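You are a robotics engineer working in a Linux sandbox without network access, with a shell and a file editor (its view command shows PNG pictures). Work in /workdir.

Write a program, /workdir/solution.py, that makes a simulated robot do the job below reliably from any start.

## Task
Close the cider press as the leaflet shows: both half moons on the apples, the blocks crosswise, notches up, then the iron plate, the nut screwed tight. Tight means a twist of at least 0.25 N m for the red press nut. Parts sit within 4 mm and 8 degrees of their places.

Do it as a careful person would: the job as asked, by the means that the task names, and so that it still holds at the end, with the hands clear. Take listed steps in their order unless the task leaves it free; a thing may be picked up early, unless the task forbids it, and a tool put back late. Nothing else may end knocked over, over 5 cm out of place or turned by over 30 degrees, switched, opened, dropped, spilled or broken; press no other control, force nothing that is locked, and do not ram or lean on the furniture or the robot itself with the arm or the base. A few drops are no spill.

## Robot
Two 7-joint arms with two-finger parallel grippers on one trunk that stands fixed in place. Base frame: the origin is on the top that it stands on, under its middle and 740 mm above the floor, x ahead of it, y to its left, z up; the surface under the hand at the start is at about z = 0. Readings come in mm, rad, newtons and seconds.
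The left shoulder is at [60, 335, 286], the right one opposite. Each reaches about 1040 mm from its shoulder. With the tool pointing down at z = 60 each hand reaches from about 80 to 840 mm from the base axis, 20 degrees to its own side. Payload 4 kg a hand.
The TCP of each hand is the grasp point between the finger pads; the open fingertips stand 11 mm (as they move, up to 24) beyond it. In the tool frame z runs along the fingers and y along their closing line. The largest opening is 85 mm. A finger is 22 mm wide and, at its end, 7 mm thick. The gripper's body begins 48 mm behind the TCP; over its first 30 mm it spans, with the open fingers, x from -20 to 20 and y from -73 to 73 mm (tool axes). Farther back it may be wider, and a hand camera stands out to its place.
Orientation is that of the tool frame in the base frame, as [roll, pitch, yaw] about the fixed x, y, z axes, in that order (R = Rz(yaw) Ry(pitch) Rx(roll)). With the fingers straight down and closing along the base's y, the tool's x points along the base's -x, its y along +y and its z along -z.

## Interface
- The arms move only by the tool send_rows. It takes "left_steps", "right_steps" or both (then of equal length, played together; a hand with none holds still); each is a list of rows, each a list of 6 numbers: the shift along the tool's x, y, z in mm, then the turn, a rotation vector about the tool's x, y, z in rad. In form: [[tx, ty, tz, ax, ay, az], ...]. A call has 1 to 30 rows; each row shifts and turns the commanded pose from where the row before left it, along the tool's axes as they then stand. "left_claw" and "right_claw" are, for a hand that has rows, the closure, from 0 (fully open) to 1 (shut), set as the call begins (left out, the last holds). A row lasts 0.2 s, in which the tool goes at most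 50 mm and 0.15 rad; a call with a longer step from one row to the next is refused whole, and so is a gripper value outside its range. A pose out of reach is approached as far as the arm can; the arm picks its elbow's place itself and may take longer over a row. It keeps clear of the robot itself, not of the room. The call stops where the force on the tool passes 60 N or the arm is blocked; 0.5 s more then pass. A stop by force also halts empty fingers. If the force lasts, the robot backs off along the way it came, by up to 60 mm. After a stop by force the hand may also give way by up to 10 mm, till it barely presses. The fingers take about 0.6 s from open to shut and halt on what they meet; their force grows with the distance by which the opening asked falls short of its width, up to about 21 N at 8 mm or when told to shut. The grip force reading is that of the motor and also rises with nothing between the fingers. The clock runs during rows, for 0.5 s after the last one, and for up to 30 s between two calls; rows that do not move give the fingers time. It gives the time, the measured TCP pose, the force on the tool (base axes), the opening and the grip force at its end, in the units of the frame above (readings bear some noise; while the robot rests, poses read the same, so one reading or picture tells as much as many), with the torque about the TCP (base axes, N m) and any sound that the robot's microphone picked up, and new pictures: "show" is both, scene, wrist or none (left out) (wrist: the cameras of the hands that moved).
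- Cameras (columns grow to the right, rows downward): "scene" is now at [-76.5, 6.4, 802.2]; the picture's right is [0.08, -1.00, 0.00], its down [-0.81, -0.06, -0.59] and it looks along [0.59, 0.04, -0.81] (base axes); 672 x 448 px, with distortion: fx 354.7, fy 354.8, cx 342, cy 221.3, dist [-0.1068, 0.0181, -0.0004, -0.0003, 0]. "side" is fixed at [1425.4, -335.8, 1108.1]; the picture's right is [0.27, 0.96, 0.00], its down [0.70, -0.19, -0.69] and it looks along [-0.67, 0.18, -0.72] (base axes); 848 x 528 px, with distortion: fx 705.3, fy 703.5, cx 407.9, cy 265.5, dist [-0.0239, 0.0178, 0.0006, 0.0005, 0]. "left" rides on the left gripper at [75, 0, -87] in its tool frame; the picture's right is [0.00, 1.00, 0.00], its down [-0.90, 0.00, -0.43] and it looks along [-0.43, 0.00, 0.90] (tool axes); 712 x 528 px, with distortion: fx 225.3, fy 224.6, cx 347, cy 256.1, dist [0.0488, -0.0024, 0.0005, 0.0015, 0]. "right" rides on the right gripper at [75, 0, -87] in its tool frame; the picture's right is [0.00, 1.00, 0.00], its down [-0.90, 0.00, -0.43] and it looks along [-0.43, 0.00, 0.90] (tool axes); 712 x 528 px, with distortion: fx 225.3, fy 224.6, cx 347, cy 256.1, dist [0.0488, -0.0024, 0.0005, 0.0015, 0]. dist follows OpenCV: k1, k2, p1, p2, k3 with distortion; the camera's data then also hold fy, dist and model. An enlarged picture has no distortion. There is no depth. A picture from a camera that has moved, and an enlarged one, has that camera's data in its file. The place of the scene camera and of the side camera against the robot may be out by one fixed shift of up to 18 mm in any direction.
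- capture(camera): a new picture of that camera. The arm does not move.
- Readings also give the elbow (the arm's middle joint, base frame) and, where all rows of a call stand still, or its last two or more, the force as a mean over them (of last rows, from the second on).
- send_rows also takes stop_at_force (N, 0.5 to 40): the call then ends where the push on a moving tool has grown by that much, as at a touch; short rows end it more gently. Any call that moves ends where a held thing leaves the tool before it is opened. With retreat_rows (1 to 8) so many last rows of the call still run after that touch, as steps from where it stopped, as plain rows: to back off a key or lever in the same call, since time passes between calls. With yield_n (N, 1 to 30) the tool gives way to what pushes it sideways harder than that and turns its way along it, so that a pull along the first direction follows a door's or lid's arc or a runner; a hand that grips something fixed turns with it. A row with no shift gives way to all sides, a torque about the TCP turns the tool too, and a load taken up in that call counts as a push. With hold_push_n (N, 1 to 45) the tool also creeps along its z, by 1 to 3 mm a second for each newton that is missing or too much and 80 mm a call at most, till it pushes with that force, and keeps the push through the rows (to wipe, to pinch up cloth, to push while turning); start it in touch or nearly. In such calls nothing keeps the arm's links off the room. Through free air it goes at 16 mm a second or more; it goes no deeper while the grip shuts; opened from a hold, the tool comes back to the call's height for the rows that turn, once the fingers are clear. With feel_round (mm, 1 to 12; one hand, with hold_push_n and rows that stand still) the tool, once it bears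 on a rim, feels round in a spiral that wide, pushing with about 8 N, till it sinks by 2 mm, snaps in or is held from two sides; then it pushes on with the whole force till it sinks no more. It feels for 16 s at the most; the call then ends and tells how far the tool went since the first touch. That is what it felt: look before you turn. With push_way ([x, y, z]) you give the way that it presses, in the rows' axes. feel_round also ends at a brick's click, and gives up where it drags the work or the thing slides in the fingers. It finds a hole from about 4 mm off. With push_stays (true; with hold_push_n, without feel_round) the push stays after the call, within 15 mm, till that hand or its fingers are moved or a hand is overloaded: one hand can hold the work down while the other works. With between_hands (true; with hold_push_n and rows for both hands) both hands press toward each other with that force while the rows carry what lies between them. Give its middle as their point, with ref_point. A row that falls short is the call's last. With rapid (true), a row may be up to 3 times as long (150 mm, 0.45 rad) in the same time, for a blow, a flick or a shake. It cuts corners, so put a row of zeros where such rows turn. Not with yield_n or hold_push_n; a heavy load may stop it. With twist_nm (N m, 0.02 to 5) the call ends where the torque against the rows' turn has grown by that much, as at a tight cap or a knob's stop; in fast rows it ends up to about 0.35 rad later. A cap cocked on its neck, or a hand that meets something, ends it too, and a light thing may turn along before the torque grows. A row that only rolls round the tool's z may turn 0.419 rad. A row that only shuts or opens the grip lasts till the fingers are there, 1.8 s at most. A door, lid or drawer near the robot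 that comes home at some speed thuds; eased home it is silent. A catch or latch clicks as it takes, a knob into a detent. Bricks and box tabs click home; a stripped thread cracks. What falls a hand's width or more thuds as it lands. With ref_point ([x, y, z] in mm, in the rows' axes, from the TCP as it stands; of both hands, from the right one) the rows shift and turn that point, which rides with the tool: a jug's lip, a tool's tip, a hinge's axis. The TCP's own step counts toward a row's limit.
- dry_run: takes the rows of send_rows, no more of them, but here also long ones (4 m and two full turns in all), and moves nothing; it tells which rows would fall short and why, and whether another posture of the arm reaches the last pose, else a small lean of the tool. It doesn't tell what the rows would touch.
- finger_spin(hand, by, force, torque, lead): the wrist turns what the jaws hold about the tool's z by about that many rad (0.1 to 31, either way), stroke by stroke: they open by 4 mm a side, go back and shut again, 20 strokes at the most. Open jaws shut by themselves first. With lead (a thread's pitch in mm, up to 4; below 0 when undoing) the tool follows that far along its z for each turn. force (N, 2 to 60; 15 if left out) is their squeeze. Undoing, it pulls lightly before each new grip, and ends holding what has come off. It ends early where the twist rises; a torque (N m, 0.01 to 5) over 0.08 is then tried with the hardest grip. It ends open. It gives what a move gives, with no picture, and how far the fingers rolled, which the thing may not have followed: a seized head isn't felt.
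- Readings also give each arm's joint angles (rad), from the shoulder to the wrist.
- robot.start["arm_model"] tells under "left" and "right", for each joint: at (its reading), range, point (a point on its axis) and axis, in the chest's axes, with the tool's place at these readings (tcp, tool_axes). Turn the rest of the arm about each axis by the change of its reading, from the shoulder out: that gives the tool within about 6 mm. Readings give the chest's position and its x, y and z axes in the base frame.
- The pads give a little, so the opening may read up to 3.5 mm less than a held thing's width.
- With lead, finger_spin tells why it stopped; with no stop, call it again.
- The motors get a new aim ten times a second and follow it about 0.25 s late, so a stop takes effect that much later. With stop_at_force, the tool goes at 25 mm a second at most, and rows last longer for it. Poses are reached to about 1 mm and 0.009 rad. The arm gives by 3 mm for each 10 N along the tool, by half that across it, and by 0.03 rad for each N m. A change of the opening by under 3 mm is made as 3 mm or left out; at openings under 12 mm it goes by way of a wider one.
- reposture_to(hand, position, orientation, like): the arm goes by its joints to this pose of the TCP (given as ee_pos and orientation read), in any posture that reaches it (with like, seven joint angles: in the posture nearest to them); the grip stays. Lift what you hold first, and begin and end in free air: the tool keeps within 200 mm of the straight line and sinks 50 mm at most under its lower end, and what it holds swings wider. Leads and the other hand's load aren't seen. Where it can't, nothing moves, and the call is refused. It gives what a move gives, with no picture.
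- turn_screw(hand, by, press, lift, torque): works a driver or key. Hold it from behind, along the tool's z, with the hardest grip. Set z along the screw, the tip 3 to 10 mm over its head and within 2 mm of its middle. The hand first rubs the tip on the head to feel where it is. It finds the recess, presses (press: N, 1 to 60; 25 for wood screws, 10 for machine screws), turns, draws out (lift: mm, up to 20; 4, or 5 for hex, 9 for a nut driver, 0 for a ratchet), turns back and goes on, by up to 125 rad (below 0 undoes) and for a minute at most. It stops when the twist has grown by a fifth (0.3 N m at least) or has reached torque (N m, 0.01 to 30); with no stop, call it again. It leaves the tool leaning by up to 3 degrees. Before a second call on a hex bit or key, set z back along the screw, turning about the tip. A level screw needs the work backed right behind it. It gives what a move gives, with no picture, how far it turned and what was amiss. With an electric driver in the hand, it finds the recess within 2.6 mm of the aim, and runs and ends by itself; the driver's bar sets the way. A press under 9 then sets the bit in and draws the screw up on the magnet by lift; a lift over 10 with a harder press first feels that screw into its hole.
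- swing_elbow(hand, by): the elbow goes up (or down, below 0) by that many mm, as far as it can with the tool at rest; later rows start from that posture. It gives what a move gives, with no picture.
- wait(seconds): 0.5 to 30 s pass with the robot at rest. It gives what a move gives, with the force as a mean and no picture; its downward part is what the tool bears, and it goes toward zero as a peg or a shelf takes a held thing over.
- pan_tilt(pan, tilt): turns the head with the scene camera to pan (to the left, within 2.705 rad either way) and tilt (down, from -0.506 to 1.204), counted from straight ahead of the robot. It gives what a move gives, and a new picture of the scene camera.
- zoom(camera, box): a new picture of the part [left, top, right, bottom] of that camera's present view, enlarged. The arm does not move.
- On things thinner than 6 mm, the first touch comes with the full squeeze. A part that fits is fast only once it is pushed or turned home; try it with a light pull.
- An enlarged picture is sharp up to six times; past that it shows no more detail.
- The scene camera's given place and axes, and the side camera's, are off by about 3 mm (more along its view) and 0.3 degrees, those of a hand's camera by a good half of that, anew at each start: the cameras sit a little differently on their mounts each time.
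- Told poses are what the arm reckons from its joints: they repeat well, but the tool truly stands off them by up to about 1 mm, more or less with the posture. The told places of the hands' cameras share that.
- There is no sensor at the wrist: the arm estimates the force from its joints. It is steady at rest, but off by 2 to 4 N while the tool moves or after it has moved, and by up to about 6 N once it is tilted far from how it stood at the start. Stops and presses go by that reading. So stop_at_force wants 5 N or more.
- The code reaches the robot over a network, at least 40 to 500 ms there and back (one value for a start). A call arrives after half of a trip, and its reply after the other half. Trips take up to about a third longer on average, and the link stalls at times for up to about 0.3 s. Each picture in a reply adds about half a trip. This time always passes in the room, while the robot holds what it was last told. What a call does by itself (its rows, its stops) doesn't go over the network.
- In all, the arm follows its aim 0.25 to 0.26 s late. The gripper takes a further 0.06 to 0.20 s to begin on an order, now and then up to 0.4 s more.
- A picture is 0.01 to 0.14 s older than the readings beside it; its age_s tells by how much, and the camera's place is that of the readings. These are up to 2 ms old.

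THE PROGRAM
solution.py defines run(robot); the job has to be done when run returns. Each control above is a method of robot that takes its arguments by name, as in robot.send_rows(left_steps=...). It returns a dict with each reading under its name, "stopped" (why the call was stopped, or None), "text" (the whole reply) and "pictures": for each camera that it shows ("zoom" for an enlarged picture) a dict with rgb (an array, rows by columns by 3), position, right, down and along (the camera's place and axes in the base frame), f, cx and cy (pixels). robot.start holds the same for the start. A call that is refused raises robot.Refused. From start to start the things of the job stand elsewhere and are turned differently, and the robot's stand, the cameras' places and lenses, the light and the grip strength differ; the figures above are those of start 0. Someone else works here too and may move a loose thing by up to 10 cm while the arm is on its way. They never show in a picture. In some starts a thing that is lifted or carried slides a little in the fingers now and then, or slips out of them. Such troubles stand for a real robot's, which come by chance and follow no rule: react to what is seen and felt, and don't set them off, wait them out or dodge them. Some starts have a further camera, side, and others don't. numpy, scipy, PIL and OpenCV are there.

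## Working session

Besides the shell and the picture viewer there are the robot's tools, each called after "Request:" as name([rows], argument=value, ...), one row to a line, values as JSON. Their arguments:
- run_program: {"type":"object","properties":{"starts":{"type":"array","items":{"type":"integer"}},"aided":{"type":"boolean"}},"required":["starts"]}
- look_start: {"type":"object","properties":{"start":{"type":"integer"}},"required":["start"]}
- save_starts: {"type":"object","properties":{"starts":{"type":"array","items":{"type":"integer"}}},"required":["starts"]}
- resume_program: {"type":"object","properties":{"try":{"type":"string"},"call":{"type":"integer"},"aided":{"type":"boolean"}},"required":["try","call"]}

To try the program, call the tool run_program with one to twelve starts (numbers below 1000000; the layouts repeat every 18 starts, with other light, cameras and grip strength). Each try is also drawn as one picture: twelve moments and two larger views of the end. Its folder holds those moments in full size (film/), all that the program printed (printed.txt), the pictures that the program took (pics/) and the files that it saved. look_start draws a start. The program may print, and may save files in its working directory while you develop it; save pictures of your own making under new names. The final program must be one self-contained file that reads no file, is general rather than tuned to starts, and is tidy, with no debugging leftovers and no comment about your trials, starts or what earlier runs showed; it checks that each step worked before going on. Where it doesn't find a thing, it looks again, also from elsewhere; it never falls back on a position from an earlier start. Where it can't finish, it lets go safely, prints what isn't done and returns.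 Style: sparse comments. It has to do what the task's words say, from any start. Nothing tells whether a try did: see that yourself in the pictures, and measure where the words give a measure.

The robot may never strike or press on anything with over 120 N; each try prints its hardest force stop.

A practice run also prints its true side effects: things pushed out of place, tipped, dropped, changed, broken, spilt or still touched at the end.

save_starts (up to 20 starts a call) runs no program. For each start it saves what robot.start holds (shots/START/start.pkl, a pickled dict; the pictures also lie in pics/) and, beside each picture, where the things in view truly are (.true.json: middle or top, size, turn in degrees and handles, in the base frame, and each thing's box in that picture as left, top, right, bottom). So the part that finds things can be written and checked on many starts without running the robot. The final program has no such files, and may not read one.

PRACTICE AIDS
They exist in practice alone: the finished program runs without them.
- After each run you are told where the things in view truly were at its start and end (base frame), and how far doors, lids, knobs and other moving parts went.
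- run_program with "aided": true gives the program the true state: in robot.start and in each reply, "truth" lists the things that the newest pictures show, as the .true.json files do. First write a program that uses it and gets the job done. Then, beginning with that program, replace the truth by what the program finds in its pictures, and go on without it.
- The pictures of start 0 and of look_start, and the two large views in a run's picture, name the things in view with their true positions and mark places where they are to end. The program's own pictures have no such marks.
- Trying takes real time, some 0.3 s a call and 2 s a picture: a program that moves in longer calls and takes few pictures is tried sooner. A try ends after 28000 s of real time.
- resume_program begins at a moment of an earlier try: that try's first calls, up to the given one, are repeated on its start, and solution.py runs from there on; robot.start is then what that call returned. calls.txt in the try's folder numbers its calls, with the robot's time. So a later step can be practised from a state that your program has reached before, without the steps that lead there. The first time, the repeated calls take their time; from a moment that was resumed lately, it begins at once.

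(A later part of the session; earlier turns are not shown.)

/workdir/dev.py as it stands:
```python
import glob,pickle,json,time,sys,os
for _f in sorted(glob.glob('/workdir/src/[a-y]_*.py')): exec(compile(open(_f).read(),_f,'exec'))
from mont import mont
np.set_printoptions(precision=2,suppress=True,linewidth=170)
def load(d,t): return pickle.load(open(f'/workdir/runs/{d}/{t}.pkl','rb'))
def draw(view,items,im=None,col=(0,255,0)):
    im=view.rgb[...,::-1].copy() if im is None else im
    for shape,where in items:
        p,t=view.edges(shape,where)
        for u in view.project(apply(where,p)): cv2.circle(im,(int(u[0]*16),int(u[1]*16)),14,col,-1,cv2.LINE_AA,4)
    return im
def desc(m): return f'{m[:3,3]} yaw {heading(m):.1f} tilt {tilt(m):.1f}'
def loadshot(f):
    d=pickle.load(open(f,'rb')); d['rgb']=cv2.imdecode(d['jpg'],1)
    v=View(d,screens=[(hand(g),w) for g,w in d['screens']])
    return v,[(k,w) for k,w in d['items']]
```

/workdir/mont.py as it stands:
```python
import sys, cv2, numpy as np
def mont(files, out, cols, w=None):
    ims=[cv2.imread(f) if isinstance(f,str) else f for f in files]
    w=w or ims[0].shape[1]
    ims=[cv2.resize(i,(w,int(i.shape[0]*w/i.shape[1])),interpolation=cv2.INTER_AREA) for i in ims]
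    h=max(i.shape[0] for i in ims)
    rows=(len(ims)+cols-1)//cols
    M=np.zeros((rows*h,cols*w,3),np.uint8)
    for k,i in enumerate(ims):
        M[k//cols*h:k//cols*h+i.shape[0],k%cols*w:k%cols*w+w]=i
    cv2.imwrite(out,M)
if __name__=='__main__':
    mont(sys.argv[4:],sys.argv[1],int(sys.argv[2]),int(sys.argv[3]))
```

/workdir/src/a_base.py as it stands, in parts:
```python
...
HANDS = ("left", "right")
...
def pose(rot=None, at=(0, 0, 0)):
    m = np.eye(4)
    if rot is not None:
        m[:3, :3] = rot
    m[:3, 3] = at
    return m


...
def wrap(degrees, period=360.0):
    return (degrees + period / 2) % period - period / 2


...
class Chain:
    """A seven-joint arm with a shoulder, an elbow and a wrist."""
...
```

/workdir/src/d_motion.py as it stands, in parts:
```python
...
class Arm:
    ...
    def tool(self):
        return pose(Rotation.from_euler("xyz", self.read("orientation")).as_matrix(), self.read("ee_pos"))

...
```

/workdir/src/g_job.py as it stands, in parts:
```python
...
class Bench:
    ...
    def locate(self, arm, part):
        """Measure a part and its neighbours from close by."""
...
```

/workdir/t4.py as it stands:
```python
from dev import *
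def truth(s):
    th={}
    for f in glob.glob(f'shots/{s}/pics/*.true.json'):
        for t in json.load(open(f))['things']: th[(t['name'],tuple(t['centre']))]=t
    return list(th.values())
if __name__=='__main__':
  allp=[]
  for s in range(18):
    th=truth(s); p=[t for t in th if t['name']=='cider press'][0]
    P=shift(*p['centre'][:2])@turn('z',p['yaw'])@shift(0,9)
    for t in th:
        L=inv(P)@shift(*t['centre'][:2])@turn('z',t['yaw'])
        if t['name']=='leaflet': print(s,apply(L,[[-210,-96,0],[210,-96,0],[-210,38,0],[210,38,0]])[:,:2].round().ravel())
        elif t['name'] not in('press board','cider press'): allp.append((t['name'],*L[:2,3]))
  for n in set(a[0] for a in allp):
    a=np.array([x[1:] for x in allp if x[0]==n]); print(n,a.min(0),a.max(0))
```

```bash
cd /workdir && cat > tmp/h3.py <<'EOF'
from dev import *
from t4 import truth
print([t for t in truth(0) if 'nut' in t['name']])
a=sorted(glob.glob('/workdir/runs/017_start0/*locate.jpg'))
mont([a[-1],a[-2]],'/workdir/tmp/a.png',2,800); print(a[-1])
st=pickle.load(open('/workdir/shots/0/start.pkl','rb'))
for h in HANDS:
    ch=Chain(st['arm_model'][h],pose(np.array(st['chest axes']).T,st['chest position'])); print(h,ch.sign,ch.low,ch.high,ch.axes[6],ch.tool[:3,2])
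EOF
./py tmp/h3.py
```

```text
[{'name': 'red press nut', 'centre': [309.0, 284.0, 18.0], 'size': [114.0, 36.0, 24.0], 'yaw': -165.0, 'tilt': 21, 'foot_top_z': [-10.0, 45.0], 'box': [443, 43, 481, 142]}]
/workdir/runs/017_start0/s233_locate.jpg
left [-1.  1.  1.  1.  1.  1.  1.] [-3.05 -2.2  -3.05  0.03 -3.05 -2.04 -3.05] [3.05 2.2  3.05 2.53 3.05 2.04 3.05] [ 0. -0.  1.] [ 0. -0.  1.]
right [ 1.  1. -1.  1. -1.  1. -1.] [-3.05 -2.2  -3.05  0.03 -3.05 -2.04 -3.05] [3.05 2.2  3.05 2.53 3.05 2.04 3.05] [-0. -0. -1.] [0. 0. 1.]
```

View /workdir/tmp/a.png

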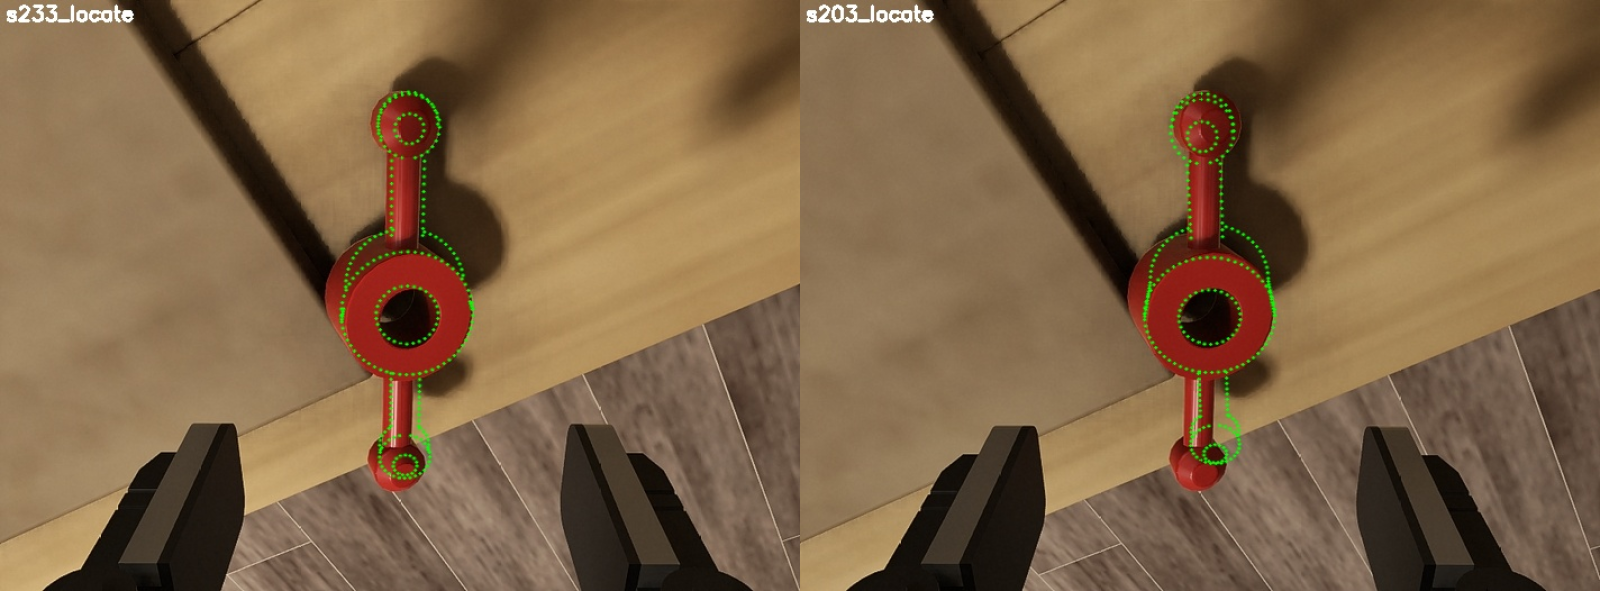

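```bash
cd /workdir && ./lg 017_start9 | tail -12 | cut -c1-170; ./lg 017_start2 | tail -9 | cut -c1-170; tail -22 runs/017_start9/calls.txt | tr '\n' ';'
```

```text
868   nut 0.68 <0.6 -1.2 228.2 | -0.1 -0.2 -179.9>
882   stroke 11 None play 2.34 [0.15 0.13 0.06] [-2.   0.8  5.9] 36.00 [ 0.67  0.36  0.58  1.64 -0.21  1.21  2.02]
891   nut 0.67 <0.7 -1.1 227.5 | -0.0 -0.0 0.5>
901   stroke 12 row 7 (left hand): the torque grew by the amount asked play 1.60 [ 0.13  0.04 -0.32] [-1.6 -0.1  0.4] 35.30 [ 1.08  0.62  1.37  1.65 -0.62  1.39  0.  ]
903   twist -0.05 0.11
904   twist 0.14 0.11
906   twist 0.27 0.11
907   twist 0.68 0.11
908   twist 0.47 0.11
913   nut 0.70 <0.4 -1.1 226.6 | -0.1 -0.0 -28.8>
922     unwound left [ 0.02  0.    0.03 -0.01 -0.01  0.01  0.01]
922 END True 10
825   nut 0.66 <0.6 -1.8 228.0 | 0.3 -0.1 -179.5>
838   stroke 11 None play 2.46 [0.02 0.31 0.17] [-2.3 -1.2  4.5] 36.10 [ 0.85  0.28  0.74  1.77 -0.21  1.18  2.05]
846   nut 0.66 <0.5 -2.0 227.1 | 0.0 -0.1 0.1>
856   stroke 12 row 6 (left hand): the torque grew by the amount asked play 1.56 [-0.36 -0.04  0.06] [-0.9  1.8  0.1] 35.00 [ 1.25  0.62  1.56  1.79 -0.63  1.39  0.1 ]
857   twist 0.41 0.12
858   twist 0.42 0.12
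862   nut 0.68 <-0.1 -1.9 226.3 | -0.0 -0.0 -25.2>
872     unwound left [ 0.02  0.    0.03 -0.   -0.01  0.    0.01]
872 END True 10
476 885.5 s send_rows;477 889.4 s send_rows;478 890.7 s wait;479 890.9 s zoom;480 892.7 s send_rows;481 893.9 s send_rows;482 895.1 s send_rows;483 897.1 s send_rows;484 898.9 s send_rows;485 901.4 s send_rows;486 902.8 s send_rows;487 904.2 s send_rows;488 905.6 s send_rows;489 906.9 s send_rows;490 908.4 s send_rows;491 910.1 s send_rows;492 911.7 s send_rows;493 913.0 s wait;494 913.2 s zoom;495 917.3 s send_rows;496 918.5 s send_rows;497 922.5 s reposture_to;
```

```bash
cd /workdir && cat > tmp/x1.py <<'EOF'
def run(robot):
    rd=dict(robot.start); h0=rd['left_orientation'][2]
    for k in range(60):
        r=robot.send_rows(left_steps=[[0,0,0,0,0,float(np.radians(3))]]+[[0]*6]*3)
        ts=[r['left_wrist_torque'][2]]+[robot.wait(seconds=0.5)['left_wrist_torque'][2] for _ in range(2)]
        extra=[(k_,v) for k_,v in r.items() if k_ not in rd and k_!='text' and 'mean' not in k_]
        print(k,round(wrap(np.degrees(h0-r['left_orientation'][2]))),ts,r['left_finger_gap'],r['stopped'] or '',extra or '')
        if min(ts)>3 or r['stopped']: break
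EOF
./mk tmp/x1.py
```

```text
(no output)
```

Request:
resume_program(try="017_start9", call=484)

```text
start 9: the program ran to its end; ended at 1150 s after 180 calls; force stops 0; side effects: cp nut is still touched; picture: runs/018_start9/film.png
truly, at the start (base frame, mm): cider press middle [484.0, 220.0, 135.0], turned 90.0 degrees; half moon plate middle [644.0, 325.0, 28.0], turned 90.0 degrees; half moon plate middle [647.0, 498.0, 28.0], turned -86.0 degrees; oak block middle [657.0, 103.0, 24.0], turned -116.0 degrees; oak block middle [480.0, 7.0, 24.0], turned 86.0 degrees; oak block middle [560.0, 65.0, 24.0], turned 90.0 degrees; oak block middle [670.0, -69.0, 24.0], turned 90.0 degrees; oak block middle [670.0, 20.0, 24.0], turned 174.0 degrees; oak block middle [557.0, -86.0, 24.0], turned 70.0 degrees; iron pressure plate middle [487.0, 389.0, 25.0], turned 89.0 degrees; red press nut middle [459.0, 531.0, 24.0], turned 40.0 degrees; leaflet middle [210.0, -54.0, 133.0], turned 89.0 degrees; press board middle [520.0, 220.0, 6.0], turned 90.0 degrees
truly, at the end (base frame, mm): cider press middle [478.0, 211.0, 135.0], turned 16.0 degrees; half moon plate middle [465.0, 254.0, 137.0], turned 16.0 degrees; half moon plate middle [484.0, 186.0, 137.0], turned -164.0 degrees; oak block middle [500.0, 227.0, 148.0], turned -74.0 degrees; oak block middle [450.0, 214.0, 148.0], turned 106.0 degrees; oak block middle [468.0, 245.0, 168.0], turned -165.0 degrees; oak block middle [452.0, 213.0, 188.0], turned 106.0 degrees; oak block middle [483.0, 195.0, 168.0], turned -165.0 degrees; oak block middle [501.0, 226.0, 188.0], turned 106.0 degrees; iron pressure plate middle [476.0, 219.0, 213.0], turned 16.0 degrees; red press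 nut middle [475.0, 220.0, 238.0], turned 112.0 degrees; press board middle [520.0, 220.0, 6.0], turned 90.0 degrees; leaflet middle [210.0, -54.0, 133.0], turned 89.0 degrees
0 3 [0.34, 0.21, 0.32] 36.0  
1 6 [0.22, 0.26, 0.24] 36.0  
2 9 [0.25, 0.22, 0.21] 36.0  
3 12 [0.25, 0.24, 0.21] 36.0  
4 14 [0.46, 0.42, 0.38] 36.0  
5 17 [0.26, 0.24, 0.19] 36.0  
6 20 [0.4, 0.38, 0.33] 36.0  
7 24 [0.39, 0.31, 0.26] 36.0  
8 27 [0.34, 0.3, 0.29] 35.6  
9 30 [0.16, 0.16, 0.11] 35.3  
10 33 [0.13, 0.09, 0.07] 34.7  
11 35 [0.58, 0.52, 0.51] 34.7  
12 38 [0.45, 0.33, 0.34] 34.7  
13 41 [0.51, 0.31, 0.27] 34.7  
14 44 [0.77, 0.35, 0.53] 34.7  
15 47 [0.82, 0.52, 0.36] 34.7  
16 49 [0.87, 0.64, 0.77] 35.3  
17 52 [0.96, 0.89, 0.74] 35.3  
18 55 [1.19, 1.18, 1.01] 35.3  
19 58 [1.46, 1.14, 0.88] 35.6  
20 61 [1.49, 1.05, 1.17] 35.6  
21 63 [1.64, 1.41, 1.26] 35.6  
22 67 [1.62, 1.37, 1.08] 35.6  
23 69 [1.69, 1.43, 1.25] 35.6  
24 72 [1.84, 1.4, 1.45] 35.6  
25 76 [1.73, 1.34, 1.5] 35.6  
26 78 [1.56, 1.41, 1.28] 35.6  
27 81 [1.59, 1.57, 1.23] 35.6  
28 85 [1.32, 1.4, 1.4] 35.6  
29 87 [1.74, 1.8, 1.52] 35.6  
30 90 [1.65, 1.7, 1.39] 36.0  
31 93 [1.77, 1.55, 1.47] 36.0  
32 96 [1.74, 1.5, 1.45] 36.0  
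33 99 [1.57, 1.58, 1.41] 36.0  
34 102 [1.87, 1.63, 1.51] 36.0  
35 105 [1.85, 1.68, 1.5] 36.0  
36 108 [1.74, 1.6, 1.54] 36.0  
37 111 [1.81, 1.64, 1.56] 36.0  
38 114 [1.9, 1.71, 1.55] 36.0  
39 117 [1.72, 1.65, 1.57] 36.0  
40 120 [1.75, 1.58, 1.51] 36.0  
41 123 [1.79, 1.65, 1.6] 36.0  
42 126 [1.79, 1.76, 1.65] 36.0  
43 129 [1.64, 1.59, 1.5] 35.6  
44 133 [1.44, 1.45, 1.39] 35.6  
45 136 [1.53, 1.49, 1.41] 35.6  
46 138 [1.84, 1.73, 1.61] 36.0  
47 141 [1.92, 1.78, 1.66] 36.0  
48 144 [1.74, 1.62, 1.53] 36.0  
49 147 [1.69, 1.59, 1.54] 36.0  
50 150 [1.81, 1.72, 1.63] 36.0  
51 153 [1.61, 1.55, 1.54] 36.0  
52 156 [1.74, 1.8, 1.68] 36.0  
53 159 [1.7, 1.63, 1.51] 36.0  
54 162 [2.08, 1.9, 1.79] 36.0  
55 165 [1.83, 1.76, 1.68] 36.0  
56 168 [1.78, 1.76, 1.71] 36.0  
57 171 [1.69, 1.6, 1.66] 36.0  
58 174 [1.76, 1.59, 1.65] 35.6  
59 177 [1.91, 1.64, 1.6] 36.0
```

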